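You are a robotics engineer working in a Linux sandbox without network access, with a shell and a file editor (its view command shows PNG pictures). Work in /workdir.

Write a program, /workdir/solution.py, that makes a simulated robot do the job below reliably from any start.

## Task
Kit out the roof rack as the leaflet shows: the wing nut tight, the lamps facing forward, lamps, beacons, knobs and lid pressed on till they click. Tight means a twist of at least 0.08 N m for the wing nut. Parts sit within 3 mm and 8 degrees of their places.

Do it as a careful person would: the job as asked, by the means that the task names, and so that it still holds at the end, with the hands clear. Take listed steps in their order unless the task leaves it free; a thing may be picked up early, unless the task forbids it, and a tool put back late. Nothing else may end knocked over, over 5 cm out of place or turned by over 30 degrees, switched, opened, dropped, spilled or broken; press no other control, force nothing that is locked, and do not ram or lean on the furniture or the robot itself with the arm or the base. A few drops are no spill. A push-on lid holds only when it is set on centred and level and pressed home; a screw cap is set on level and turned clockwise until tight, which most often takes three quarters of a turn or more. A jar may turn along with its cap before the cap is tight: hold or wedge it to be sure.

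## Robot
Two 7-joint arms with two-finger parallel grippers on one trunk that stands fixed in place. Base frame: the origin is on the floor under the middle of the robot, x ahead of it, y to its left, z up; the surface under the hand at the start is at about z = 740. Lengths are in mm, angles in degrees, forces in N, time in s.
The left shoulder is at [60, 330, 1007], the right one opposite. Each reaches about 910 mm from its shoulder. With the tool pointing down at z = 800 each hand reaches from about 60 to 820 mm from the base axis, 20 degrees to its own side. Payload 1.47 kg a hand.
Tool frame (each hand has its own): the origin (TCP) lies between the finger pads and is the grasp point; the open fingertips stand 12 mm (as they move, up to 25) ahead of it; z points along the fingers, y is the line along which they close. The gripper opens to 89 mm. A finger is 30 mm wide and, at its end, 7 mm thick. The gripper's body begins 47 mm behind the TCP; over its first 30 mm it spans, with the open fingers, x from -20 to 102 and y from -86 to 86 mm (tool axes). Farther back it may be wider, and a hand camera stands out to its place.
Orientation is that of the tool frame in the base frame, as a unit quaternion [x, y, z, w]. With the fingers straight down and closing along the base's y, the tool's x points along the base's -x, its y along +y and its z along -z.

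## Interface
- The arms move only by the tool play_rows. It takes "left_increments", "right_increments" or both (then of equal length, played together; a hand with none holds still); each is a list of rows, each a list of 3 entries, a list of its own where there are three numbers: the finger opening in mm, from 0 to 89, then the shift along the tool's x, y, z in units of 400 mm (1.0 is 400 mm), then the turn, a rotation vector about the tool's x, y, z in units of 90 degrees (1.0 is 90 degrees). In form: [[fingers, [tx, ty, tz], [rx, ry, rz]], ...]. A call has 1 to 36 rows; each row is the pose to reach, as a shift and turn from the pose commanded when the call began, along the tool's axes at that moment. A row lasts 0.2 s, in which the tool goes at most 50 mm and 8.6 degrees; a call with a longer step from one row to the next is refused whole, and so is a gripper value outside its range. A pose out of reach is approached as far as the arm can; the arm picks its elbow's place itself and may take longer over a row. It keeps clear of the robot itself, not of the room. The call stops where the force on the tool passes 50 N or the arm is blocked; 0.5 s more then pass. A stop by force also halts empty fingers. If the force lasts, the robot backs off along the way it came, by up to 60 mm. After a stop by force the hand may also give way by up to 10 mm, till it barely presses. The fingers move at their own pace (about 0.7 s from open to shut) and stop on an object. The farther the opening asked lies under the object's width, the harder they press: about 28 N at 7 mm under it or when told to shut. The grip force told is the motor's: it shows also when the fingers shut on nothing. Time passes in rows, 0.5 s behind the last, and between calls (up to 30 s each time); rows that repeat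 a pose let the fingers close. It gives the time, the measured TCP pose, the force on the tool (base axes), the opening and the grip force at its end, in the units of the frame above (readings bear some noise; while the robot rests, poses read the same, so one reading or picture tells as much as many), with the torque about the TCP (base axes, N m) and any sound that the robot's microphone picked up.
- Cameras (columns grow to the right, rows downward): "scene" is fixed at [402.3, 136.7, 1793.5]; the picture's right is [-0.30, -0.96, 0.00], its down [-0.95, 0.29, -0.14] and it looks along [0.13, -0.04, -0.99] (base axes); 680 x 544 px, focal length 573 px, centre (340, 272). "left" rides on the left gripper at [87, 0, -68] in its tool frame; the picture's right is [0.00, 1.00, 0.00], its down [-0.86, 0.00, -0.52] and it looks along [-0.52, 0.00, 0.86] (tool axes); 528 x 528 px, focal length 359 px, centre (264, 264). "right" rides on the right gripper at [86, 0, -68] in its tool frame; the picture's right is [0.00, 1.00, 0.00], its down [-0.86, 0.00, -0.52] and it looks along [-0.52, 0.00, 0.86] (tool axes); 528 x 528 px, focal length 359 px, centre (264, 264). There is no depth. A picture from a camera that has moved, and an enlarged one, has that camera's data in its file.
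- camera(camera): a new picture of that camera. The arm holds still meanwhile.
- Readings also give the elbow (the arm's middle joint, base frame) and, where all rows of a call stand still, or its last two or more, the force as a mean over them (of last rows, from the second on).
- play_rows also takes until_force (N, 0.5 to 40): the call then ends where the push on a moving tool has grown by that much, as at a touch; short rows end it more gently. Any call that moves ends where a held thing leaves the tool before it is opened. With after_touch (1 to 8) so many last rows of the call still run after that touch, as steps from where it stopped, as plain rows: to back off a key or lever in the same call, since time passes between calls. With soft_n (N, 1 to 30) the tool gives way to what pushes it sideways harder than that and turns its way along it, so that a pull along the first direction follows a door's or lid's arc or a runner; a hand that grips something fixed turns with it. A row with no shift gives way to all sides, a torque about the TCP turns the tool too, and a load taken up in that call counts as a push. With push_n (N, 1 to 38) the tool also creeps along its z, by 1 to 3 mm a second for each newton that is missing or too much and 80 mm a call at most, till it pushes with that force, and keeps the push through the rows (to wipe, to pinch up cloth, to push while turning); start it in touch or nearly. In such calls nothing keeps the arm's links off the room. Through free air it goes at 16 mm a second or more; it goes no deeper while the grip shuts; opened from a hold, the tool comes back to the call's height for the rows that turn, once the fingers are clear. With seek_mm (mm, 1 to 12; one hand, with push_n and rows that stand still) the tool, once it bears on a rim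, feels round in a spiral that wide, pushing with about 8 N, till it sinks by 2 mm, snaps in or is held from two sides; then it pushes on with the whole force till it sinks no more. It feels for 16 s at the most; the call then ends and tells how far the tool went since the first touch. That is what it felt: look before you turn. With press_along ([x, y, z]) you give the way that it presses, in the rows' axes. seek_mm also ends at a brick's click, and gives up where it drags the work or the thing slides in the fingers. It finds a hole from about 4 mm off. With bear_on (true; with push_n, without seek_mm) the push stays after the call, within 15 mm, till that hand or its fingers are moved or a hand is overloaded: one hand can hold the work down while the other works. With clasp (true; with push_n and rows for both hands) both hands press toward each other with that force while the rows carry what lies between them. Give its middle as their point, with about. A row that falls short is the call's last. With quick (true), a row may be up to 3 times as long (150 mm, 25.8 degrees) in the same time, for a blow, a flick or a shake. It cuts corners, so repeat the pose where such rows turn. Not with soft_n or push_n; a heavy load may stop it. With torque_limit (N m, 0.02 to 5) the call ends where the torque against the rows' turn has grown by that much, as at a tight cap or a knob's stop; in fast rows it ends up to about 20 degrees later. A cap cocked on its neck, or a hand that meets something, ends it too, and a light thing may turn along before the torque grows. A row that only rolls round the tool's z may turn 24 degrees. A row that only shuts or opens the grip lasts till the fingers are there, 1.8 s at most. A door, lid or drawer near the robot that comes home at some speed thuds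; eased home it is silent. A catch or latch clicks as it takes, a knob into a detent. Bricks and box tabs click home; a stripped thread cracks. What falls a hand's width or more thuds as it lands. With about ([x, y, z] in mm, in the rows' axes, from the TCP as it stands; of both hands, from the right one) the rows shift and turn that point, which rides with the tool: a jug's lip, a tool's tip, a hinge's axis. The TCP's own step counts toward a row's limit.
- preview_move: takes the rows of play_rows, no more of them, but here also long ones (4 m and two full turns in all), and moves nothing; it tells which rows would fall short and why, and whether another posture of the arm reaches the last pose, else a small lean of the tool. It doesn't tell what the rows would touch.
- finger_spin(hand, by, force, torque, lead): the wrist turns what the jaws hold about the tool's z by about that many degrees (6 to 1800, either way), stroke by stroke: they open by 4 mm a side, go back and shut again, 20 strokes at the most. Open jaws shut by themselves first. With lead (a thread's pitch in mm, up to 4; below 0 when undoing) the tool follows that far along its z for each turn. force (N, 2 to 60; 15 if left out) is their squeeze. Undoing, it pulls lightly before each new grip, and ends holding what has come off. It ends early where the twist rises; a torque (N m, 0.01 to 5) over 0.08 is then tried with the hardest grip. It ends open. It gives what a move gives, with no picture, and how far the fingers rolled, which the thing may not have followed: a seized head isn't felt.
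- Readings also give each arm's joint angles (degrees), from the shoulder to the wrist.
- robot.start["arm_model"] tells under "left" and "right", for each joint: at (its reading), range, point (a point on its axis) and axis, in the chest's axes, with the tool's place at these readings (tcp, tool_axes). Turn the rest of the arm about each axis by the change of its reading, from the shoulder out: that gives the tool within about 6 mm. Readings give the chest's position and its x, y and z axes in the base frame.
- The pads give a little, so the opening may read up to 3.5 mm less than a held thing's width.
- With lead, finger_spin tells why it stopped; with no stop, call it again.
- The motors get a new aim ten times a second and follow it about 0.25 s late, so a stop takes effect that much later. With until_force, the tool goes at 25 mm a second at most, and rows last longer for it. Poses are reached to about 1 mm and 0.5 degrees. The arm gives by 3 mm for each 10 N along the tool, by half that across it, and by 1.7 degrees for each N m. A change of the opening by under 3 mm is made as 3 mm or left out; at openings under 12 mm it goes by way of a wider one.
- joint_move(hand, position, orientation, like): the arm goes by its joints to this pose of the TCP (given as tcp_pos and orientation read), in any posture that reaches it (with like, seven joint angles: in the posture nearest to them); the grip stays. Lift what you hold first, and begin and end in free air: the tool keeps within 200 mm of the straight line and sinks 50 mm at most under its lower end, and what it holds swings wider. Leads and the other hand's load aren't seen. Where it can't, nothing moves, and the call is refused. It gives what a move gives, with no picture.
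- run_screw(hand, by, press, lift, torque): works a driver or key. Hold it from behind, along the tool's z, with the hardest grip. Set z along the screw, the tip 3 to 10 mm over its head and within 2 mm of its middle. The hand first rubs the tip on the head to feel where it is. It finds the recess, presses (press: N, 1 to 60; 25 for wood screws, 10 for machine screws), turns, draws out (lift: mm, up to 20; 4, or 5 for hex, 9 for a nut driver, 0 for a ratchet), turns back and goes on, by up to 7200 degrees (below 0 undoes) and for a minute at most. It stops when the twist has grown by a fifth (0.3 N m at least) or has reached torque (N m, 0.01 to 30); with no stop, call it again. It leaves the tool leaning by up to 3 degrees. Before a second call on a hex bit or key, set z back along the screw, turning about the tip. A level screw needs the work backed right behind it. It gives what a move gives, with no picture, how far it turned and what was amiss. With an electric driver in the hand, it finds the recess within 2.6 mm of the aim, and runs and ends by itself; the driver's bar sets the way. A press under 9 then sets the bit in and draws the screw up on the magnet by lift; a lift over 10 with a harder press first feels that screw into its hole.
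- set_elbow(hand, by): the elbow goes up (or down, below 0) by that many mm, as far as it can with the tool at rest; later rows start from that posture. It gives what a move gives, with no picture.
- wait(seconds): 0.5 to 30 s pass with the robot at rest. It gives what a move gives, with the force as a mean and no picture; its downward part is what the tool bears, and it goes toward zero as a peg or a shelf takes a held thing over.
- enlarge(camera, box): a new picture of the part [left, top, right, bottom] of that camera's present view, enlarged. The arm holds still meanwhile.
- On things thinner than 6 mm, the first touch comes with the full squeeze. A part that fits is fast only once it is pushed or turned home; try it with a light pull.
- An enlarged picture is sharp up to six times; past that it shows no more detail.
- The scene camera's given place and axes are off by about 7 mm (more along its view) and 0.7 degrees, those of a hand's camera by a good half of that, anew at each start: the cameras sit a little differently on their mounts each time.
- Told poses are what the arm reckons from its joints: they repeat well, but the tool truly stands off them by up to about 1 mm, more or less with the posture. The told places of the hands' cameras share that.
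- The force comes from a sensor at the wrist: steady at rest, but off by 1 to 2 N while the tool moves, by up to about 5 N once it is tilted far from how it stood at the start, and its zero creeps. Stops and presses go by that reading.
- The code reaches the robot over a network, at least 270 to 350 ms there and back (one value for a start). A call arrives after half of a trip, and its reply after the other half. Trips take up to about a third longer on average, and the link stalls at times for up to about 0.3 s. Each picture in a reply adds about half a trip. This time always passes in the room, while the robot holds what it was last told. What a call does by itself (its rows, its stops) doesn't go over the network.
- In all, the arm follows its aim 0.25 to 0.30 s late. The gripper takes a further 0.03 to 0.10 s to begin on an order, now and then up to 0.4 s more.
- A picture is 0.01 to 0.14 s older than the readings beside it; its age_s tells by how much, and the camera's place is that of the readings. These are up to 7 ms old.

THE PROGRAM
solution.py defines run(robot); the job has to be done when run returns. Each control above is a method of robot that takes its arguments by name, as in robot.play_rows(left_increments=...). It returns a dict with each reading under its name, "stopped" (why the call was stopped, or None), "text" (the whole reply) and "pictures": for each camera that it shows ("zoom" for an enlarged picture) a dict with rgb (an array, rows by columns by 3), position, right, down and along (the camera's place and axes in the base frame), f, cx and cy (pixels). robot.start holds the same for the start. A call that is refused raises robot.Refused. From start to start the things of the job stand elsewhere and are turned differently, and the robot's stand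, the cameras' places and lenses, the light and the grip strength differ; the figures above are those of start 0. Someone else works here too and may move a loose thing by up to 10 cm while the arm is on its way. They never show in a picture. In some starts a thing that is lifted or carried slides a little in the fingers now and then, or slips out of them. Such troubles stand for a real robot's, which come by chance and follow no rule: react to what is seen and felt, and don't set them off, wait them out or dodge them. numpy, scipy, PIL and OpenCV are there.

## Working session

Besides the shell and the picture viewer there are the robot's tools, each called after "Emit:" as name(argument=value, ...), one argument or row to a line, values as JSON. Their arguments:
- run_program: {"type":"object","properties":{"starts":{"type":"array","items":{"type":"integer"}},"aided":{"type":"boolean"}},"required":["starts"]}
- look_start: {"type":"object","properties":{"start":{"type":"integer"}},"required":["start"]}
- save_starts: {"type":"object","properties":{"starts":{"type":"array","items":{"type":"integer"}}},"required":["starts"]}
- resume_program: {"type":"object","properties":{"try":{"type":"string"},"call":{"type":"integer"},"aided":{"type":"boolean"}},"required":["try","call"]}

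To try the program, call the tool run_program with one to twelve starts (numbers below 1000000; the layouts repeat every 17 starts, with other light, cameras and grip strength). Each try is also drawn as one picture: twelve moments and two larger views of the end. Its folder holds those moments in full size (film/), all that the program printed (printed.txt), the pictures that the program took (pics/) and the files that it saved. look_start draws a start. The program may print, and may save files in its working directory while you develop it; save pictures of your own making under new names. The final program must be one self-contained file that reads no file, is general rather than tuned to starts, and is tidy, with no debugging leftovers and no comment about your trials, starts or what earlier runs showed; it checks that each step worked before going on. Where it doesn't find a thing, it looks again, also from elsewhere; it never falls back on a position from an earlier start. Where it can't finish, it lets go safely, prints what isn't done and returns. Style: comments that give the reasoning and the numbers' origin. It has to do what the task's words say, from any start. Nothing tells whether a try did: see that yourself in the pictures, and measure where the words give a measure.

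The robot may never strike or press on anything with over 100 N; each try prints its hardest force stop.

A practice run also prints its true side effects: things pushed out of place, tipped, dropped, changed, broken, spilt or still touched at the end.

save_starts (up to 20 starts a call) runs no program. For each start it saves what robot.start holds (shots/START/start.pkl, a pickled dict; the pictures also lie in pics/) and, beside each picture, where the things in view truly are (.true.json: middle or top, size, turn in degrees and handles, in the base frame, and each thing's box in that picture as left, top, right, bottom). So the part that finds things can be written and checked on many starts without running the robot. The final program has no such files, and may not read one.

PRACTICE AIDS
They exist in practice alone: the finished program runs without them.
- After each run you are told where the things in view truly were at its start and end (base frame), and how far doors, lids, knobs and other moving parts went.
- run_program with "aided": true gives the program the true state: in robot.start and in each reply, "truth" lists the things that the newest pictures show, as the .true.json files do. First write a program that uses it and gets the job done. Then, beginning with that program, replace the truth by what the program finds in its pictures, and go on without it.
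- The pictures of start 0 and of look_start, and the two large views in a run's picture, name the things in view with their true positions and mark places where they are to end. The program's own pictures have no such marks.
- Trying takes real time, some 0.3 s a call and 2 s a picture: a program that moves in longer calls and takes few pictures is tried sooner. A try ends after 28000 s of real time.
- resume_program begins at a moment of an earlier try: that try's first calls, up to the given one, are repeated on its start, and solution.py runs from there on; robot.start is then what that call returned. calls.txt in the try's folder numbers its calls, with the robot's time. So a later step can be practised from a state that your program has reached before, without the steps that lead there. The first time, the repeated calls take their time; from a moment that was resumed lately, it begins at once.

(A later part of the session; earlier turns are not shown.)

```bash
cd /workdir; sed -n 850,1260p dev/final.py
```

```text
                         for total, count in plans])
        # A part's middle lies no farther over what bears it than its own size.
        grid = moved(self.station, box(xs, ys, [0])).reshape(len(xs), len(ys), 3)
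        bearing = self.relief(part).widened(25).at(grid) - self.station[2, 3]
        heat *= np.reshape(heights, (-1, 1, 1)) < bearing + kind.height + 5
        for x, y, _ in moved(inverse(self.station), np.reshape(wrong, (-1, 3))):
            heat[:, np.hypot((xs - x)[:, None], ys - y) < kind.shape.radius + 8] = 0
        best = None
        for _ in range(4):
            k, i, j = np.unravel_index(heat.argmax(), heat.shape)
            if heat[k, i, j] < 0.05:
                break
            heat[:, np.hypot((xs - xs[i])[:, None], ys - ys[j]) < kind.shape.radius + 12] = 0
            found = Finder(self, part, views, moved(self.station, np.array([xs[i], ys[j], heights[k]]))).best()
            if found and (best is None or found.colour > best.colour):
                best = found
            if best and best.colour > SURE:
                break
        best = best if best and best.colour > POSSIBLE else None
        part.pose = best.pose if best else None
        return best


# ---------------------------------------------------------------------------------------------
# Finding how a part lies: first by its coloured outline, then by its edges.
# ---------------------------------------------------------------------------------------------

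# A find has a pose, its colour match and share of edges found, both up to 1, and its evidence.
Find = collections.namedtuple('Find', 'pose colour edges evidence')
POSSIBLE, LIKELY, SURE = 0.15, 0.35, 0.6


def credit(found):
    """How far a find in enlarged pictures can be trusted. Shade may hide a part's colour, but
    wood grain and shadows do not give more than half of its edges."""
    if found is None or found.edges < 0.38:
        return 0
    return max(found.colour, 0) + 1.8 * max(found.edges - 0.55, 0)


class Window:
    """The colour scores round one spot of a picture, scaled so that the part is 36 pixels long."""
    PART, PLAY = 24, 14

    def __init__(self, view, scores, kind, spot):
        self.view, self.kind, self.to_camera = view, kind, inverse(view.pose)
        spot = moved(self.to_camera, spot)
        # Off the picture's middle, a thing is drawn out by the slant of its ray.
        self.zoom = 18 / (kind.shape.radius * view.f / spot[2] * np.linalg.norm(spot) / spot[2])
        self.origin, self.names = view.project(spot), sorted(scores)
        self.reach = self.PART + self.PLAY + int(200 / kind.shape.radius)
        offsets = (np.arange(2 * self.reach) + 0.5 - self.reach) / self.zoom
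        at = (np.stack(np.meshgrid(offsets, offsets), -1) + self.origin - 0.5).astype('f4')
        stack = np.dstack([scores[name] for name in self.names])
        known = cv2.remap(np.isfinite(stack).astype('f4'), at, None, cv2.INTER_LINEAR)
        stack = cv2.GaussianBlur(np.nan_to_num(stack), (0, 0), max(0.4 / self.zoom, 0.3))
        # Closing the maps covers glints, slots and treads.
        stack = cv2.morphologyEx(cv2.remap(stack, at, None, cv2.INTER_LINEAR), cv2.MORPH_CLOSE, disc(2))
        self.scores, self.known = (m.reshape(at.shape[:2] + (-1,)) for m in (stack, known))
        self.shown = self.known[self.reach - 14:self.reach + 14, self.reach - 14:self.reach + 14].max(2).mean()

    def pixels(self, points):
        return (self.view.project(moved(self.to_camera, points)) - self.origin) * self.zoom

    def draw(self, T):
        """The part's colours as they would show, round its middle."""
        shape, eye = self.kind.shape, moved(inverse(T), self.view.pose[:3, 3])
        uv = self.pixels(moved(T, shape.corners)) - self.pixels(moved(T, shape.middle)) + self.PART
        canvas = np.zeros((2 * self.PART, 2 * self.PART), 'u1')
        for k in np.argsort(-np.linalg.norm(shape.centres - eye, axis=1)):
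            paint(canvas, [uv[shape.starts[k]:shape.starts[k + 1]]], self.names.index(self.kind.colours[k]) + 1)
        return (canvas[..., None] == np.arange(1, len(self.names) + 1)).astype('f4')

    def corner(self, middles):
        """Where the drawing's corner falls when the part's middle is at these points."""
        return np.clip(np.round(self.pixels(middles)).astype(int) + self.reach - self.PART,
                       0, 2 * (self.reach - self.PART))

    def laid_over(self, T):
        """The drawing, the scores under it, and where these are known."""
        x, y = self.corner(moved(T, self.kind.shape.middle))
        return self.draw(T), *(m[y:y + 2 * self.PART, x:x + 2 * self.PART] for m in (self.scores, self.known))

    def paleness(self, T):
        """The sum of the scores of the part's pale pieces."""
        drawing, scores, _ = self.laid_over(T)
        return np.sum((drawing * scores)[..., self.names.index('pale')])

    def match(self, T):
        """The sums of the scores within the part's outline and in a band round it, and the area seen."""
        drawing, scores, known = self.laid_over(T)
        band = cv2.dilate(drawing.sum(2), disc(5)) - cv2.dilate(drawing.sum(2), disc(1))
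        spill = np.sum(band * scores[..., self.names.index(self.kind.colours[0])].clip(0))
        # Along an outline the colours are mixed, so only the core of each patch counts.
        core = cv2.erode(drawing, disc(1.2)).reshape(drawing.shape) * [name != 'pale' for name in self.names]
        return np.array([np.sum(core * scores), spill, np.sum(core * known), np.sum(core)])


class Finder:
    """Finds a part near a spot in the pictures that show that spot best, and at least that share of it."""

    def __init__(self, scene, part, views, spot, least=0.4):
        self.scene, self.part, self.kind, self.spot = scene, part, part.kind, spot
        views = [view for view in views if np.all(np.abs(view.pixels(spot) / view.size - 0.5) < 0.5)]
        windows = [Window(view, scene.unclaimed(view, part, spot[2]), part.kind, spot) for view in views]
        self.windows = sorted((w for w in windows if w.shown >= least), key=lambda w: w.zoom / (w.shown + 0.01) ** 3)[:3]
        self.sights = [(w.view, self.kind.shape, scene.veil(w.view, part)) for w in self.windows]

    def agreement(self, T):
        """How well the colours bear a pose out, up to 1, and how many pictures' worth of it was seen."""
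        inside, spill, seen, whole = sum((window.match(T) for window in self.windows), np.zeros(4))
        return (inside - spill) / max(seen, 1), seen / max(whole, 1) * len(self.windows)

    def outline_matches(self):
        """The poses whose outlines match best: every way of resting at every yaw, then tilted from
        the best of these, as a part may lie over the board's edge."""
        shape = self.kind.shape
        steps = np.linspace(-1, 1, 31) * (12 + shape.radius * 0.4)
        xy = box(self.spot[0] + steps, self.spot[1] + steps, [0])
        around = self.scene.ground.at(box(self.spot[0] + steps * 2, self.spot[1] + steps * 2, [0]))
        levels = np.unique(np.round(around - self.scene.table)) + self.scene.table
        # On the rack it may lie on a fitting or on another part.
        if levels[-1] > self.scene.rack[2, 3] - 1:
            top = max([levels[-1] + 25] + [other.top for other in self.scene.others(self.part) if other.place is not None])
            levels = np.concatenate([levels, np.arange(levels[-1] + 3, min(top + 12, self.spot[2] + 15), 3)])
        feet = np.vstack([xy + level * Z for level in levels])
        # One picture cannot tell the height, so the level right under the part is favoured a little.
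        favour = -4 * np.minimum(np.abs(self.scene.ground.at(feet) - feet[:, 2]), 9) / 9

        def place(R):
            rise = -moved(R, shape.corners - shape.middle)[:, 2].min()
            middles, total = feet + rise * Z, favour
            T = shift(middles[len(xy) // 2]) @ R @ shift(-shape.middle)
            for window in self.windows:
                x, y = window.corner(middles).T
                total = total + cv2.matchTemplate(window.scores, window.draw(T), cv2.TM_CCORR)[y, x]
            return total.max(), R, shift(middles[total.argmax()]) @ R @ shift(-shape.middle)

        starts = []
        for rest in self.kind.rests:
            period = 360 if abs(rest[2]) < 1 else 360 // self.kind.fold if self.kind.fold else 1
            tries = [place(turn(Z, yaw) @ swing(rest, Z)) for yaw in range(0, period, 15)]
            starts += [t for k, t in enumerate(tries) if t[0] >= max(tries[k - 1][0], tries[(k + 1) % len(tries)][0])]
        starts.sort(key=lambda t: -t[0])
        poses = []
        for start in starts[:5]:
            if start[0] < 0.6 * starts[0][0]:
                break
            climbed = start
            for step in 12, 12, 12, 6, 6, 3:
                tries = [place(turn(axis, sign * step) @ climbed[1]) for axis in (X, Y, Z) for sign in (1, -1)]
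                climbed = max([climbed] + tries, key=lambda t: t[0])
            poses.append(climbed[2])
            if angle_between(start[1][2, :3], climbed[1][2, :3]) > 5:
                poses.append(start[2])
        return poses

    def refine(self, T, spread, reaches, axes=np.eye(3), loose=0.3, slide=False):
        """Fits a pose to the edges. It shifts and turns about its middle, by the given spread
        along these axes; each picture may be off by the arm's own error."""
        pivot = pose(axes, moved(T, self.kind.shape.middle))
        cameras = [w.to_camera for w in self.windows]

        def place(x):
            return [shift(*error, 0) @ camera @ pivot @ nudge(x[:6]) @ inverse(pivot) @ T
                    for camera, error in zip(cameras, x[6:].reshape(-1, 2))]

        x, found, sought = fit_edges(self.sights, place, list(spread) + [loose] * 2 * len(cameras), reaches, slide)
        T = pivot @ nudge(x[:6]) @ inverse(pivot) @ T
        colour, seen = self.agreement(T)
        # Evidence weighs poses against each other: edges found count for one, edges missed against it.
        evidence = found.sum() - 0.4 * sought.sum() + colour * seen * 6 * self.kind.shape.radius
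        edges = found.sum() / max(sought.sum(), 1)
        return Find(T, colour * min(1, seen / 0.6) * min(1, edges / 0.6), edges, evidence)

    def settle(self, found):
        """A part that lies near a way of resting is tried lying just so, and on the ground if that
        is within 2.5 mm. Within 6 degrees of it, that pose wins even with slightly fewer edges."""
        up, shape = found.pose[2, :3], self.kind.shape
        rest = self.kind.rest_near(up)
        if angle_between(rest, up) < 18:
            level = about(moved(found.pose, shape.middle), swing(found.pose[:3, :3] @ rest, Z)) @ found.pose
            corners = moved(level, shape.corners)
            sunk = np.max(self.scene.ground.at(corners) - corners[:, 2])
            grounded = abs(sunk) < 2.5
            spread = [1.5, 1.5, 0.3 if grounded else 1, 0.01, 0.01, 3]
            level = self.refine(raised(level, sunk * grounded), spread, (2, 1, 0.6))
            if level.edges > found.edges - 0.05 * (angle_between(rest, up) < 6):
                return level
        return found

    def follow(self, T):
        """Corrects a pose that is known to a millimetre or two."""
        return self.settle(self.refine(T, [2, 2, 1.5, 4, 4, 6], (2.5, 1.2, 0.7))) if self.windows else None

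    def best(self, expected=None):
        if not self.windows:
            return None
        finds = [self.follow(T) for T in self.outline_matches() + ([] if expected is None else [expected])]
        found = max(finds, key=lambda found: found.evidence, default=None)
        if found and self.kind in CANS:
            # A can has much the same edges either way round; its cap tells which it is.
            as_found, reversed_ = (sum(w.paleness(found.pose @ turn(Z, yaw)) for w in self.windows) for yaw in (0, 180))
            if reversed_ > as_found:
                return self.follow(found.pose @ turn(Z, 180))
        return found

    def confirm(self, T):
        """Corrects a pose by one more picture, which cannot tell the height. None if the part has gone."""
        if self.windows:
            found = self.refine(T, [1.5, 1.5, 0.2, 0.3, 0.3, 1.5], (2, 1, 0.6), loose=0.01)
            if credit(found) > POSSIBLE:
                return found
        return None

    def in_hand(self, tool, held, was_down):
        """Corrects the pose of a held part, which can slide and turn only along the pads. One picture
        shows a slide only across its line of sight, so a part is taken to slide downward: as the
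        hand stands now, or as it stood when it took the part (was_down, in the tool's frame)."""
        def tried(way, slide, twist, spread):
            way = unit(way * [1, 0, 1])
            T = tool @ shift(slide * way) @ about(moved(held, self.kind.shape.middle), turn(Y, twist)) @ held
            axes = tool[:3, :3] @ np.array([np.cross(Y, way), Y, way]).T
            return self.refine(T, [0.7, 0.3, spread, 0.5, 2 * spread, 0.5], (2.2, 1, 0.6), axes, loose=0.01)

        def merit(find):
            # The hand's own shade hides colours, so a poor colour does not count against a pose.
            return find.edges + 0.25 * max(find.colour, 0)

        down = -tool[2, :3]
        found = tried(down, 0, 0, 1)
        if found.edges < 0.8:
            ways = [down] + [was_down] * int(angle_between(down, was_down) > 20)
            slid = max((tried(way, slide, 0, 2.5) for way in ways for slide in (-6, -3, 3, 6, 9, 12, 15, 19)), key=merit)
            if merit(slid) > merit(found) + 0.1:
                found = slid
        return found


# ---------------------------------------------------------------------------------------------
# The arms: what they can reach, what they would touch, and how they are moved.
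# ---------------------------------------------------------------------------------------------

class Stuck(Exception):
    """A step cannot go on as planned."""


class Cornered(Stuck):
    """No hand can get at a part, or at its place."""


class Lost(Stuck):
    """A part is nowhere to be seen."""


class Chain:
    """The joints of one arm, from the model that the robot tells. Angles in radians."""

    def __init__(self, model, chest):
        self.rest = np.radians(model['at'])
        self.low, self.high = np.radians(model['range']).T
        self.low[3] = np.radians(26)    # the elbow is straight at 23 degrees and must not fold over
        self.axes = unit(np.array(model['axis']) @ chest[:3, :3].T)
        self.points = moved(chest, np.array(model['point']))
        self.tool = chest @ pose(Rotation.from_matrix(np.array(model['tool_axes']).T).as_matrix(), model['tcp'])
        self.shoulder = self.points[0]
        self.ease = self.shoulder * [1, 0.6, 1] + [420, 0, -40]    # where the hand has most freedom
        self.shunned = []                                          # tool poses at which something went wrong

    def forward(self, joints):
        """For rows of joint angles: the tool's pose, and a point on each axis and its direction."""
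        n = len(joints)
        R, p = np.tile(np.eye(3), (n, 1, 1)), np.zeros((n, 3))
        points, axes = np.empty((2, n, 7, 3))
        sin, cos = np.sin(joints - self.rest), np.cos(joints - self.rest)
        for j, (point, axis) in enumerate(zip(self.points, self.axes)):
            points[:, j], axes[:, j], K = R @ point + p, R @ axis, np.cross(np.eye(3), axis)
            R = R @ (np.eye(3) + sin[:, j, None, None] * K + (1 - cos[:, j, None, None]) * (K @ K))
            p = points[:, j] - R @ point
        return poses(R, p) @ self.tool, points, axes

    def solve(self, goals, seed=None, rounds=24):
        """Joint angles for tool poses, by damped least squares. Like the robot, it keeps the elbow
        up and 20 degrees to the outside.
        Returns them, whether each pose is reached, and the points on the axes."""
        joints = np.array(np.broadcast_to(np.radians([0, 30, 0, 90, 0, 60, 0]) if seed is None else seed, (len(goals), 7)))
        if seed is None:
            x, y, _ = (goals[:, :3, 3] - self.shoulder).T
            joints[:, 0] = self.axes[0, 2] * np.arctan2(y, x)
        # The last joint takes up the roll first, lest the whole arm be swung round for it.
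        T, _, axes = self.forward(joints)
        left = T[:, :3, :3].transpose(0, 2, 1) @ goals[:, :3, :3]
        roll = np.arctan2(left[:, 1, 0] - left[:, 0, 1], left[:, 0, 0] + left[:, 1, 1])
        joints[:, 6] += np.sign(axes[0, 6] @ T[0, :3, 2]) * roll
        for k in range(rounds + 1):
            T, points, axes = self.forward(joints)
            off = Rotation.from_matrix(goals[:, :3, :3] @ T[:, :3, :3].transpose(0, 2, 1)).as_rotvec()
            miss = np.hstack([(goals[:, :3, 3] - T[:, :3, 3]) / 300, off])
            if k == rounds:
                return joints, np.linalg.norm(miss, axis=1) < 0.006, points
            rates = np.concatenate([np.cross(axes, T[:, None, :3, 3] - points) / 300, axes], 2)
            J = rates.transpose(0, 2, 1)
            drift = (joints + np.radians(20)) * [0, 0, -0.2, 0, 0, 0, 0] * (k < rounds - 5)
            damped = J @ rates + (1e-3 + 0.5 ** (k + 2)) * np.eye(6)
            step = drift + (rates @ np.linalg.solve(damped, miss[..., None] - J @ drift[..., None]))[..., 0]
            joints += step / np.maximum(1, np.abs(step).max(1, keepdims=True) / 0.5)
            joints[:, 6] = (joints[:, 6] + np.pi) % (2 * np.pi) - np.pi
            joints[:, :6] = np.clip(joints[:, :6], self.low[:6], self.high[:6])

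    def strain(self, goals, room):
        """A price for each tool pose, infinite where it is out of reach or the arm would touch
        something. The robot picks its own elbow, so the joints keep well off their limits: the
        wrist is straight at 0 degrees, and past 130 the camera meets the forearm."""
        joints, reached, points = self.solve(goals)
        elbow, roll, wrist, spin = np.degrees(joints[:, 3:]).T
        margins = np.array([(elbow - 31) / 40, (160 - elbow) / 15, (wrist + 15) / 50, (128 - wrist) / 20,
                            (115 - np.abs(roll)) / 30, (163 - np.abs(spin)) / 15, (points[:, 5, 0] - 170) / 60])
        links = np.stack([points[:, 6], points[:, 5], (points[:, 5] + points[:, 3]) / 2], 1)
        fine = reached & (margins > 0).all(0) & (links[..., 2] - 70 > room.wide.at(links)).all(1)
        price = 7 * np.square(1 - margins.clip(0, 1)).sum(0)
        # What has failed is not tried the same way again while there is a fair alternative.
        for T in self.shunned:
            off = inverse(T) @ goals
            price += 15 * ((np.linalg.norm(off[:, :3, 3], axis=1) < 60) & (np.linalg.norm(rotation_vector(off), axis=1) < 9))
        return np.where(fine, price, np.inf)


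def skin(pieces, spacing):
    """Points all over the faces of convex pieces, about that far apart."""
    points = []
    for piece in pieces:
        for a, b, c in piece[ConvexHull(piece).simplices]:
            n = int(np.ceil(2 * max(np.linalg.norm([b - a, c - a, c - b], axis=1)) / spacing))
            s, t = (np.argwhere(np.add.outer(np.arange(n + 1), np.arange(n + 1)) <= n) / n).T
            points.append(a + s[:, None] * (b - a) + t[:, None] * (c - a))
    points = np.vstack(list(pieces) + points)
    return points[np.unique(np.round(points / spacing), axis=0, return_index=True)[1]]


@functools.cache
def hand_points(width, opening, mesh=14):
    """Points on the hand while it closes from an opening to a width: those on the rims of the
    fingers, which come close to things, and those on all the rest, a mesh apart."""
    def rim(half, top, tip, ys):
        down, across = np.arange(tip, top, -3), np.linspace(-half, half, int(half / 1.5) + 1)
        return [box((-half, half), ys, down), box(across, ys, [tip])]

    tip, outer = fingertip(width), opening / 2 + 7
    plate = np.linspace(width / 2 + 1, outer, int((outer - width / 2) / 3) + 1)
    finger = np.vstack(rim(15, tip - 42, tip, plate) + rim(8, tip - 42, tip - 8, [outer + 3.5, outer + 7]))
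    return np.vstack([finger, finger * [1, -1, 1]]), skin(jaw_pieces(opening)[2::3] + BODY_PIECES, mesh)


class Room:
    """The heights of everything but one part, widened by several margins. A finer mesh of points
    on the hand takes longer to check, and lets it come closer."""

    def __init__(self, scene, without=None, mesh=14):
        self.mesh, self.margin = mesh, 0.43 * mesh
        relief = scene.relief(without).add(scene.on_table(NEXT_DOOR))
        self.tight, self.loose, self.roomy = (relief.widened(radius) for radius in (1.5, 4.5, mesh - 2))
        self.wide = Relief(relief.centre, cv2.dilate(relief.heights, np.ones((121, 121))))

    @staticmethod
    def headroom(relief, tools, points):
        """How far the points, carried by each tool pose, stay over the heights."""
        batches = np.array_split(tools.astype('f4'), len(tools) // 500 + 1)
        carried = (points.astype('f4') @ T[:, :3, :3].transpose(0, 2, 1) + T[:, None, :3, 3] for T in batches)
        return np.concatenate([(p[..., 2] - relief.at(p)).min(1) for p in carried])

    def crowding(self, tools, width, opening):
        """A price for how near the hand comes to things, infinite where it might touch. Parts and
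        heights are known to about 0.5 mm, so the fingers keep 1 mm off."""
        fingers, rest = hand_points(width, opening, self.mesh)
        price = np.full(len(tools), np.inf)
        free = np.nonzero(self.headroom(self.tight, tools, fingers[::9]) > 1)[0]
        free = free[self.headroom(self.roomy, tools[free], rest) > self.margin]
        tools = tools[free]
        # Jaws that do not close level come in on a slant.
        gap = np.minimum(*(self.headroom(self.tight, backed_off(tools, way), fingers) for way in (0, 14)))
        near = self.headroom(self.loose, tools, fingers) < 0
        price[free] = np.where(gap > 1, 4 / np.maximum(gap, 1) + 3 * near, np.inf)
        return price


def lowest(points, within):
    """The middle of those points that lie within so many mm of the lowest."""
    return points[points[:, 2] < points[:, 2].min() + within].mean(0)


def backed_off(tools, way):
    """Tool poses moved by that way along the steepest line between the pads."""
    closing = tools[..., :3, 1]
    result = tools.copy()
    result[..., :3, 3] += way * unit(Z - closing[..., 2:] * closing)
    return result


def paced(path, mm, degrees=7.6):
    """Poses along a path, no more than that far apart. A row may go 50 mm and 8.6 degrees."""
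    turns = Rotation.from_matrix(path[:, :3, :3])
    effort = np.maximum(np.linalg.norm(np.diff(path[:, :3, 3], axis=0), axis=1) / mm,
                        np.degrees((turns[:-1].inv() * turns[1:]).magnitude()) / degrees)
    done = np.concatenate([[0], np.cumsum(effort + 1e-6)])
    at = np.linspace(0, done[-1], int(np.ceil(done[-1])) + 1)[1:]
    return poses(Slerp(done, turns)(at).as_matrix(), np.stack([np.interp(at, done, p) for p in path[:, :3, 3].T], 1))


# What a hand holds: the part, its pose in the tool's frame, its width between the pads, and
# the tool pose at which it was taken.
Load = collections.namedtuple('Load', 'part held width taken')
```

```bash
cd /workdir; sed -n 1260,1640p dev/final.py
```

```text
Load = collections.namedtuple('Load', 'part held width taken')


class Arm:
    """One arm with its hand and camera."""

    def __init__(self, robot, side):
        self.robot, self.side, self.lens = robot, side, Lens()
        start = robot.start
        chest = pose(Rotation.from_matrix(np.array(start['chest axes']).T).as_matrix(), start['chest position'])
        self.chain = Chain(start['arm_model'][side], chest)
        self.whole = start['pictures'][side]
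        self.opening = 89    # as last asked for
        self.load = None
        self.clicked = False
        # The pictures tell a place of the tool that lies up to 1 mm from that of the readings.
        self.bias = View(self.whole, self.lens, 89).told[:3, 3] - start[f'{side}_tcp_pos']
        self.read(start)

    def listen(self, reply):
        self.clicked |= bool(re.search('heard: .*(snap|click)', reply['text']))
        return reply

    def read(self, reply):
        """Takes in the readings of a reply. Returns why the call was stopped, or None."""
        def reading(name):
            return np.array(reply[f'{self.side}_{name}'])

        self.tool = pose(Rotation.from_quat(reading('orientation')).as_matrix(),
                         reading('tcp_pos') + self.bias + self.lens.offset)
        self.joints, self.gap = np.radians(reading('joint angles')), float(reading('finger_gap'))
        self.torque = reading('wrist_torque')
        self.listen(reply)
        # Held things keep the fingers 4.5 mm or more from where they are told to be.
        if self.load and ('left the tool' in (reply['stopped'] or '') or self.gap < self.opening + 2.5):
            part, held, self.load = self.load.part, self.load.held, None
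            part.left_at = moved(self.tool @ held, part.kind.shape.middle)
            raise Stuck(f'the {part.kind.name} slipped out of the fingers')
        return reply['stopped']

    def play(self, path, opening=None, **options):
        """Plays a row for each tool pose of the path. Returns why it ended early, or None."""
        if opening is not None and not self.load:
            self.opening = float(np.clip(opening, 0, 89))
        path = np.array(path)
        while len(path):
            steps = inverse(self.tool) @ path[:36]
            turns = rotation_vector(steps)
            # A rotation vector cannot say more than half a turn.
            count = len(list(itertools.takewhile(lambda v: np.linalg.norm(v) < 179, turns)))
            rows = [[self.opening, list(T[:3, 3] / 400), list(v / 90)] for T, v in zip(steps[:count], turns)]
            try:
                stopped = self.read(self.robot.play_rows(**{self.side + '_increments': rows}, **options))
            except self.robot.Refused as refusal:
                raise Stuck(f'a move was refused: {refusal}')
            off = inverse(path[count - 1]) @ self.tool
            if stopped or not options and (np.linalg.norm(off[:3, 3]) > 12 or np.linalg.norm(rotation_vector(off)) > 4):
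                return stopped or 'out of reach'
            path = path[count:]
        return None

    def move(self, goal, mm=25, opening=None, **options):
        """Goes straight to a pose, by so many mm a row."""
        return self.play(paced(np.array([self.tool, goal]), mm), opening, **options)

    def sink(self, goal, mm, newtons):
        """Sets the hand right above a pose, then goes down to it or till it touches something."""
        above = raised(goal, max((self.tool - goal)[2, 3], 0))
        return self.play(paced(np.array([self.tool, above, goal]), mm), until_force=newtons)

    def grip(self, opening):
        self.play([self.tool], opening)

    def push(self, newtons, rows=6, **options):
        """Presses straight down. The arm bends outward under load, which would cock a part on its
        pin, so the tool is told to give way to anything over 1 N from the side."""
        return self.play([self.tool] * rows, push_n=newtons, press_along=list(-self.tool[2, :3]), **options or {'soft_n': 1})

    def route(self, goal, room):
        """A path to a pose that keeps 15 mm over everything. The hand turns as it would if all
        joints went evenly, so no joint is wound past its end. Where the straight way is out of
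        reach, the path bows toward a place where the arm is at ease."""
        end, reached, _ = self.chain.solve(goal[None])
        share = np.linspace(0, 1, 41)[:, None]
        blend = self.joints + share * (end - self.joints)
        points = np.vstack([p[::3] for p in hand_points(round(self.gap), 89)]
                           + ([moved(self.load.held, self.load.part.kind.shape.corners)] if self.load else []))
        line = self.tool[:3, 3] + share * (goal[:3, 3] - self.tool[:3, 3])
        for bow in (0, 0.3, 0.6, 1) if reached[0] else ():
            bowed = line + bow * np.sin(np.pi * share) * (self.chain.ease - line)
            path = poses(self.chain.forward(blend)[0][:, :3, :3], bowed)
            path[0], path[-1] = self.tool, goal
            lift = (15 - room.headroom(room.roomy, path, points)).clip(0)
            lift = ndimage.maximum_filter1d(lift, 5)
            # Rise first and sink last, with no dips between.
            height = path[:, 2, 3] + lift
            path[:, 2, 3] = np.minimum(np.maximum.accumulate(height), np.maximum.accumulate(height[::-1])[::-1])
            joints, fine, _ = self.chain.solve(path, blend)
            # The shoulder's joints may jump, as they do the same thing when the upper arm is upright.
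            if fine.all() and np.abs(np.diff(joints[:, 3:], axis=0)).max() < 0.6:
                return np.concatenate([[self.tool], path, [goal]])
        return None

    def unwind(self, goal):
        """Brings the arm back to its plain posture, with the wrist rolled as for a goal. A move by
        the joints may sag by 50 mm and swings wide, so it is made high up."""
        self.move(raised(self.tool, max(self.chain.ease[2] - self.tool[2, 3], 0)), 40)
        self.move(pose(self.tool[:3, :3], self.chain.ease), 40)
        plain, there = self.chain.solve(np.array([shift(self.chain.ease) @ DOWN, goal]))[0]
        plain[6] = there[6]
        T = self.chain.forward(plain[None])[0][0]
        target = dict(hand=self.side, position=list(T[:3, 3]), orientation=list(Rotation.from_matrix(T[:3, :3]).as_quat()))
        for posture in {'like': list(np.degrees(plain))}, {}:
            with contextlib.suppress(self.robot.Refused):
                return self.read(self.robot.joint_move(**target, **posture))
        return None

    def travel(self, goal, room, opening=None):
        """Goes to a pose through free air."""
        def go():
            path = self.route(goal, room)
            return 'out of reach' if path is None else self.play(paced(path, 40), opening)

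        stopped = go()
        if stopped == 'out of reach':
            stopped = self.unwind(goal) or go()
        if stopped:
            self.chain.shunned.append(goal)
            raise Stuck(f'the {self.side} arm did not get there: {stopped}')

    def picture(self, points=None, margin=0):
        """A whole picture, or an enlarged one of these points with a margin in mm."""
        if points is None:
            picture = self.listen(self.robot.camera(camera=self.side))['pictures'][self.side]
        else:
            points, f = moved(inverse(self.tool @ self.lens.mount), points), self.whole['f']
            uv = [self.whole['cx'], self.whole['cy']] + f * points[:, :2] / points[:, 2:]
            size = len(self.whole['rgb'])
            # Pictures are sharp up to six times.
            side = int(np.clip(np.ptp(uv, axis=0).max() + 2 * margin * f / points[:, 2].mean(), size / 6, size))
            left, top = (int(c) for c in np.clip((uv.min(0) + uv.max(0) - side) / 2, 0, size - side))
            reply = self.robot.enlarge(camera=self.side, box=[left, top, left + side, top + side])
            picture = self.listen(reply)['pictures']['zoom']
        view = View(picture, self.lens, self.gap, self.load)
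        # The camera's place is told more finely than the tool's, and after the arm has settled.
        self.bias += 0.15 * np.clip((view.tool - self.tool)[:3, 3], -1, 1)
        self.tool = view.tool
        return view


# ---------------------------------------------------------------------------------------------
# Planning: which hand takes a part how, and where it puts it down.
# ---------------------------------------------------------------------------------------------

# A move takes a part with a tool pose in the part's own frame, and leaves it at a pose.
Move = collections.namedtuple('Move', 'price arm start grip width end')
PICK_PLAY, RELEASE_PLAY = 7, 5    # by how much the fingers stand wider than the part
DOWN = turn(Y, 180)               # fingers straight down, the camera on the robot's side

# Tool poses in a part's frame, by direction and place on the pad; each direction's width and
# firmness; and a price that rises as the pads cover less of their patches.
Grips = collections.namedtuple('Grips', 'tools widths firm prices')


def grips_at(shape, closing, width, patches, firm, risk=0):
    """All ways to close the fingers along a direction on patches, which are sets of points."""
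    places = box((0, -5, 5, -9, 9, -12, 12), [0], (-9, -4, 0, 1.5, 3, 4.5, 6.5, 9, 12))
    jaw, tip = shift(np.mean([patch.mean(0) for patch in patches], 0)) @ swing(Y, closing), fingertip(width)
    tools, covers = [], []
    for flip, pitch in itertools.product((0, 180), range(-180, 180, 5)):
        T = jaw @ turn(Y, pitch) @ turn(Z, flip) @ poses(np.eye(3), places - tip * Z)
        on_pads = [(patch - T[:, None, :3, 3]) @ T[:, :3, :3] - tip * Z for patch in patches]
        # The part must stay short of the links behind the fingers.
        deepest = tip - ((shape.corners - T[:, None, :3, 3]) @ T[0, :3, 2]).min(1)
        covers.append(np.min([((np.abs(p[..., 0]) < 14) & (p[..., 2] < -1.3) & (p[..., 2] > -36)).mean(1)
                              for p in on_pads], 0) * (deepest < 50))
        tools.append(T)
    share = np.array(covers) / max(np.max(covers), 0.2)
    prices = np.where(share > 0.3, 3 / np.maximum(share, 0.3) + np.abs(places[:, 0]) / 6 + risk, np.inf)
    return Grips(np.array(tools), np.full(len(tools), width), np.full(len(tools), firm), prices)


def joined(grips):
    return Grips(*map(np.concatenate, zip(*grips)))


@functools.cache
def grips_of(kind):
    def patch(hold):
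        return box(*(np.linspace(low, high, 1 + 15 * (high > low)) for low, high in (hold.xs, hold.ys, hold.zs)))

    return joined(grips_at(kind.shape, hold.closing, hold.width, [patch(hold)], hold.firm) for hold in kind.holds)


def pinches_of(part):
    """Grips that close level, at any yaw, on whatever stands out farthest. The part may turn in
    them, so they only serve to get it out of a corner. Rubber pads hold it while the line between
    the two contacts is within 40 degrees of the closing direction."""
    shape, grips = part.kind.shape, [grips_of(part.kind)]
    points = skin(shape.pieces, 1.5)
    for yaw in range(0, 180, 10):
        closing = turn(Z, yaw)[:3, 0] @ part.pose[:3, :3]
        along = points @ closing
        patches = [points[along > along.max() - 1.5], points[along < along.min() + 1.5]]
        askew = angle_between(patches[0].mean(0) - patches[1].mean(0), closing)
        if askew < 40 and np.ptp(along) < 80:
            thinned = [patch[::len(patch) // 40 + 1] for patch in patches]
            grips.append(grips_at(shape, closing, np.ceil(np.ptp(along)), thinned, False, 2 + askew / 6))
    return joined(grips)


def alike(kind, T):
    """The poses that look like this one. A round part is first rolled so that its y lies level."""
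    if kind.fold == 0 and np.hypot(*T[2, :2]) > 0.02:
        T = T @ turn(Z, np.degrees(np.arctan2(T[2, 1], T[2, 0])))
    return np.array([T @ turn(Z, yaw) for yaw in np.arange(0, 360, 360 / (kind.fold or 24))])


class Planner:
    """Plans the next move of a part toward its place. A part that does not stand upright is first
    stood on a free spot of the board: it is taken with the hand leaning one way and put down
    with it leaning the other way. Where no arm reaches for that, it is first laid down anew."""

    def __init__(self, scene, arms, part, cornered=False):
        self.scene, self.arms, self.part, self.kind = scene, arms, part, part.kind
        self.room = Room(scene, part, 6 if cornered else 14)
        self.grips, self.widths, self.firm, self.prices = pinches_of(part) if cornered else grips_of(part.kind)

    def table(self, places, play, wanted=True, lean_price=0.04):
        """The price of holding the part at each of these poses, by arm, pose and grip."""
        tools = places[:, None] @ self.grips[:, 0]
        lean = angle_between(tools[..., :3, 2], -Z)
        slant = np.degrees(np.arcsin(np.abs(tools[..., 2, 1]).clip(0, 1)))
        possible = (lean < 72) & (slant < 32)
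        price = np.full(lean.shape + self.prices.shape[1:], np.inf)
        for width in set(self.widths):
            i, j, k = np.nonzero((possible & (self.widths == width))[..., None] & np.isfinite(self.prices) & wanted)
            price[i, j, k] = self.room.crowding(places[i] @ self.grips[j, k], width, min(width + play, 89))
        price += (lean_price * lean + 0.08 * slant)[..., None]
        i, j = np.nonzero(np.isfinite(price).any(2))
        tools = places[i] @ self.grips[j, price[i, j].argmin(1)]
        strain = np.full((len(self.arms),) + lean.shape, np.inf)
        for a, arm in enumerate(self.arms if len(i) else []):
            strain[a, i, j] = arm.chain.strain(tools, self.room)
        return (price + strain[..., None]).astype('f4')

    def cheapest(self, starts, taking, ends, leaving):
        """The cheapest move by two tables, or None. The tables judge the reach only once for all
        places on the pad, so it is checked anew for the best moves, and for 50 mm over them."""
        total = taking.min(1) + self.prices + leaving.min(1)
        best = np.argsort(total, axis=None)[:min(np.isfinite(total).sum(), 400)]
        for a, j, k in zip(*np.unravel_index(best, total.shape)):
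            start, end = starts[taking[a, :, j, k].argmin()], ends[leaving[a, :, j, k].argmin()]
            tools = np.array([start, end]) @ self.grips[j, k]
            if self.arms[a].chain.solve(np.concatenate([tools, raised(tools, 50)]))[1].all():
                return Move(total[a, j, k], self.arms[a], start, self.grips[j, k], self.widths[j], end)
        return None

    def onward(self, places, leaving):
        """For each of these poses, the price of the cheapest move from it."""
        taking = self.table(places, PICK_PLAY, np.isfinite(leaving).any((0, 1)))
        return (taking + (self.prices + leaving.min(1))[:, None]).min((0, 2, 3))

    def space(self):
        """How far each point is from the nearest thing that stands higher than the board."""
        relief = self.scene.relief(self.part)
        flat = relief.heights < self.scene.station[2, 3] + BOARD + 1
        return Relief(relief.centre, cv2.distanceTransform(flat.astype('u1'), cv2.DIST_L2, 5))

    def spots(self):
        """Free spots on the board: a roomy one to either side of the rack, and on each side the
        one that both arms reach best, where a part can change hands."""
        spots = []
        for pull, side in itertools.product((0.1, 1), (1, -1)):
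            grid = moved(self.scene.station, box(np.arange(-145, 135, 5), side * np.arange(100, 280, 5), [BOARD]))
            space, handy = self.space.at(grid), (520, 100 * side) if pull < 1 else (420, 0)
            merit = np.minimum(space, 75) - pull * np.linalg.norm(grid[:, :2] - handy, axis=1)
            spot = grid[(merit - 1000 * (space < min(self.kind.shape.radius + 14, 50))).argmax()]
            if all(np.linalg.norm(spot - other) > 30 for other in spots):
                spots.append(spot)
        return spots

    def footing(self, places):
        """A price for putting the part down at these poses: infinite where it would come within
        4 mm of something, and rising as it has less room to topple."""
        clear = self.room.headroom(self.room.loose, places, skin(self.kind.shape.pieces, 4)) > -1
        middles = places[:, :3] @ [*self.kind.shape.middle, 1]
        return np.where(clear, (45 - self.space.at(middles)).clip(0) / 3, np.inf).astype('f4')

    def resting(self, rest, spots, short=0, coming=Z):
        """Poses on these spots with that side up, at all yaws, and short of it by so many degrees."""
        R = swing(rest, Z)
        if short:
            R = R @ turn(np.cross(coming, rest), short)
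        corners = moved(R, self.kind.shape.corners - self.kind.shape.middle)
        places = [shift(spot - corners[:, 2].min() * Z) @ turn(Z, yaw) @ R @ shift(-self.kind.shape.middle)
                  for spot in spots for yaw in range(0, 360, 30)]
        return np.array(places)

    def setting_down(self, rest, spots, coming, later, wanted):
        """Poses and table for putting the part down with that side up, with the later prices added."""
        shorts = (0, self.kind.rock / 2, self.kind.rock) if 45 < angle_between(coming, rest) < 135 else (0,)
        ends = np.concatenate([self.resting(rest, spots, short, coming) for short in shorts])
        extra = np.concatenate([later + 8 * short / max(self.kind.rock, 1) for short in shorts]) + self.footing(ends)
        ends, extra = ends[np.isfinite(extra)], extra[np.isfinite(extra)]
        if not len(ends):
            raise Stuck(f'there is no spot from which the {self.kind.name} could go on')
        return ends, self.table(ends, PICK_PLAY, wanted) + extra[:, None, None].astype('f4')

    def shift_aside(self):
        """A move that takes the part to a free spot and leaves it lying as it does, or None."""
        starts = self.part.pose[None]
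        taking = self.table(starts, PICK_PLAY)
        ends = self.resting(self.part.pose[2, :3], self.spots())
        leaving = self.table(ends, PICK_PLAY, np.isfinite(taking).any((0, 1))) + self.footing(ends)[:, None, None]
        return self.cheapest(starts, taking, ends, leaving)

    def pushers(self):
        """The arms and tool poses that put the shut fingertips 2 mm over the table at the part. The
        hand leans away from the shoulder and to either side; poses far out of reach are left out."""
        middle, fingers, pushers = self.part.middle, hand_points(0, 0, self.room.mesh)[0], []
        for arm in self.arms:
            away = unit((middle - arm.chain.shoulder) * [1, 1, 0])
            turns = [turn(away, side) @ turn(np.cross(away, Z), lean) @ turn(Z, yaw) @ DOWN
                     for side in (0, -22, 22) for lean in (0, -15, 15, 28, 38) for yaw in range(0, 360, 30)]
            tools = np.array([shift([*middle[:2], self.scene.table + 2] - lowest(moved(R, fingers), 2)) @ R for R in turns])
            pushers += [(arm, tool) for tool in tools[np.isfinite(arm.chain.strain(shift(-25 * away) @ tools, self.room))]]
        return pushers

    def shove(self, pushers, way, length):
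        """How the shut fingers can push the part that way and that far: a price, the arm, and the
        tool poses before and after. They stay 1.5 mm over all else and reach 3 mm down the part."""
        part, room, (fingers, rest) = self.part, self.room, hand_points(0, 0, self.room.mesh)
        ahead = skin(part.pieces(), 3) + np.arange(0, length + 3, 2)[:, None, None] * way
        blocked = np.sum(room.tight.at(ahead) > ahead[..., 2] + 3, 1)
        if blocked.max() > blocked[0] or blocked[-1] > blocked[0] / 2:
            return None
        alone = Relief(room.tight.centre, np.full_like(room.tight.heights, self.scene.table)).add(part.pieces()).widened(3)
        steps, options = np.arange(-part.kind.shape.radius - 25, length + 3, 3), []
        for arm, tool in pushers:
            tools = poses(tool[:3, :3], tool[:3, 3] + steps[:, None] * way)
            depth = -room.headroom(alone, tools, fingers)
            first = max(np.argmax(depth > 0) - 1, 0)
            sweep = slice(first, first + length // 3 + 3)
            lift = max(np.max(1.5 - room.headroom(room.tight, tools[sweep], fingers)),
                       np.max(room.margin - room.headroom(room.roomy, tools[sweep], rest)))
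            bite = depth[sweep].max() - lift
            if bite > 3:
                options.append([30 / bite + 10 * abs(tool[2, 2] + 1), arm, *raised(tools[sweep][[0, -1]], lift)])
        for arm in self.arms:
            own = [option for option in options if option[1] is arm]
            strains = arm.chain.strain(np.concatenate([option[2:] for option in own]), room) if own else []
            for option, strain in zip(own, np.reshape(strains, (-1, 2))):
                option[0] += strain.max()
        return min((option for option in options if np.isfinite(option[0])), key=lambda option: option[0], default=None)

    def best_shove(self):
        """The shove after which the part is easiest to take, or None."""
        shape, pushers, options = self.kind.shape, self.pushers(), []
        for length in 15, 30, 60:
            for yaw in range(0, 360, 30):
                way = turn(Z, yaw)[:3, 0]
                shove = self.shove(pushers, way, length)
                if shove:
                    middle, later = self.part.middle + length * way, Part(self.kind)
                    rest = self.kind.rest_near(self.part.pose[2, :3])
                    falling_flat = about(self.part.middle, swing(self.part.pose[:3, :3] @ rest, Z))
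                    T = shift(length * way) @ falling_flat @ self.part.pose
                    later.pose = raised(T, self.scene.ground.at(middle) - moved(T, shape.corners)[:, 2].min())
                    self.grips, self.widths, self.firm, self.prices = pinches_of(later)
                    price = (self.table(later.pose[None], PICK_PLAY) + self.prices).min()
                    # Where it still cannot be taken, it is at least to come nearer to the arm.
                    shoulder = shove[1].chain.shoulder
                    if way @ unit(middle - shoulder) < -0.3:
                        price = min(price, np.linalg.norm(middle - shoulder) / 10)
                    # Things that are pushed away from the robot may roll out of reach.
                    options.append((price + shove[0] + 8 * max(way[0], 0), *shove[1:]))
            if options and min(option[0] for option in options) < 30:
                break
        return min((option for option in options if np.isfinite(option[0])), key=lambda option: option[0], default=None)
```

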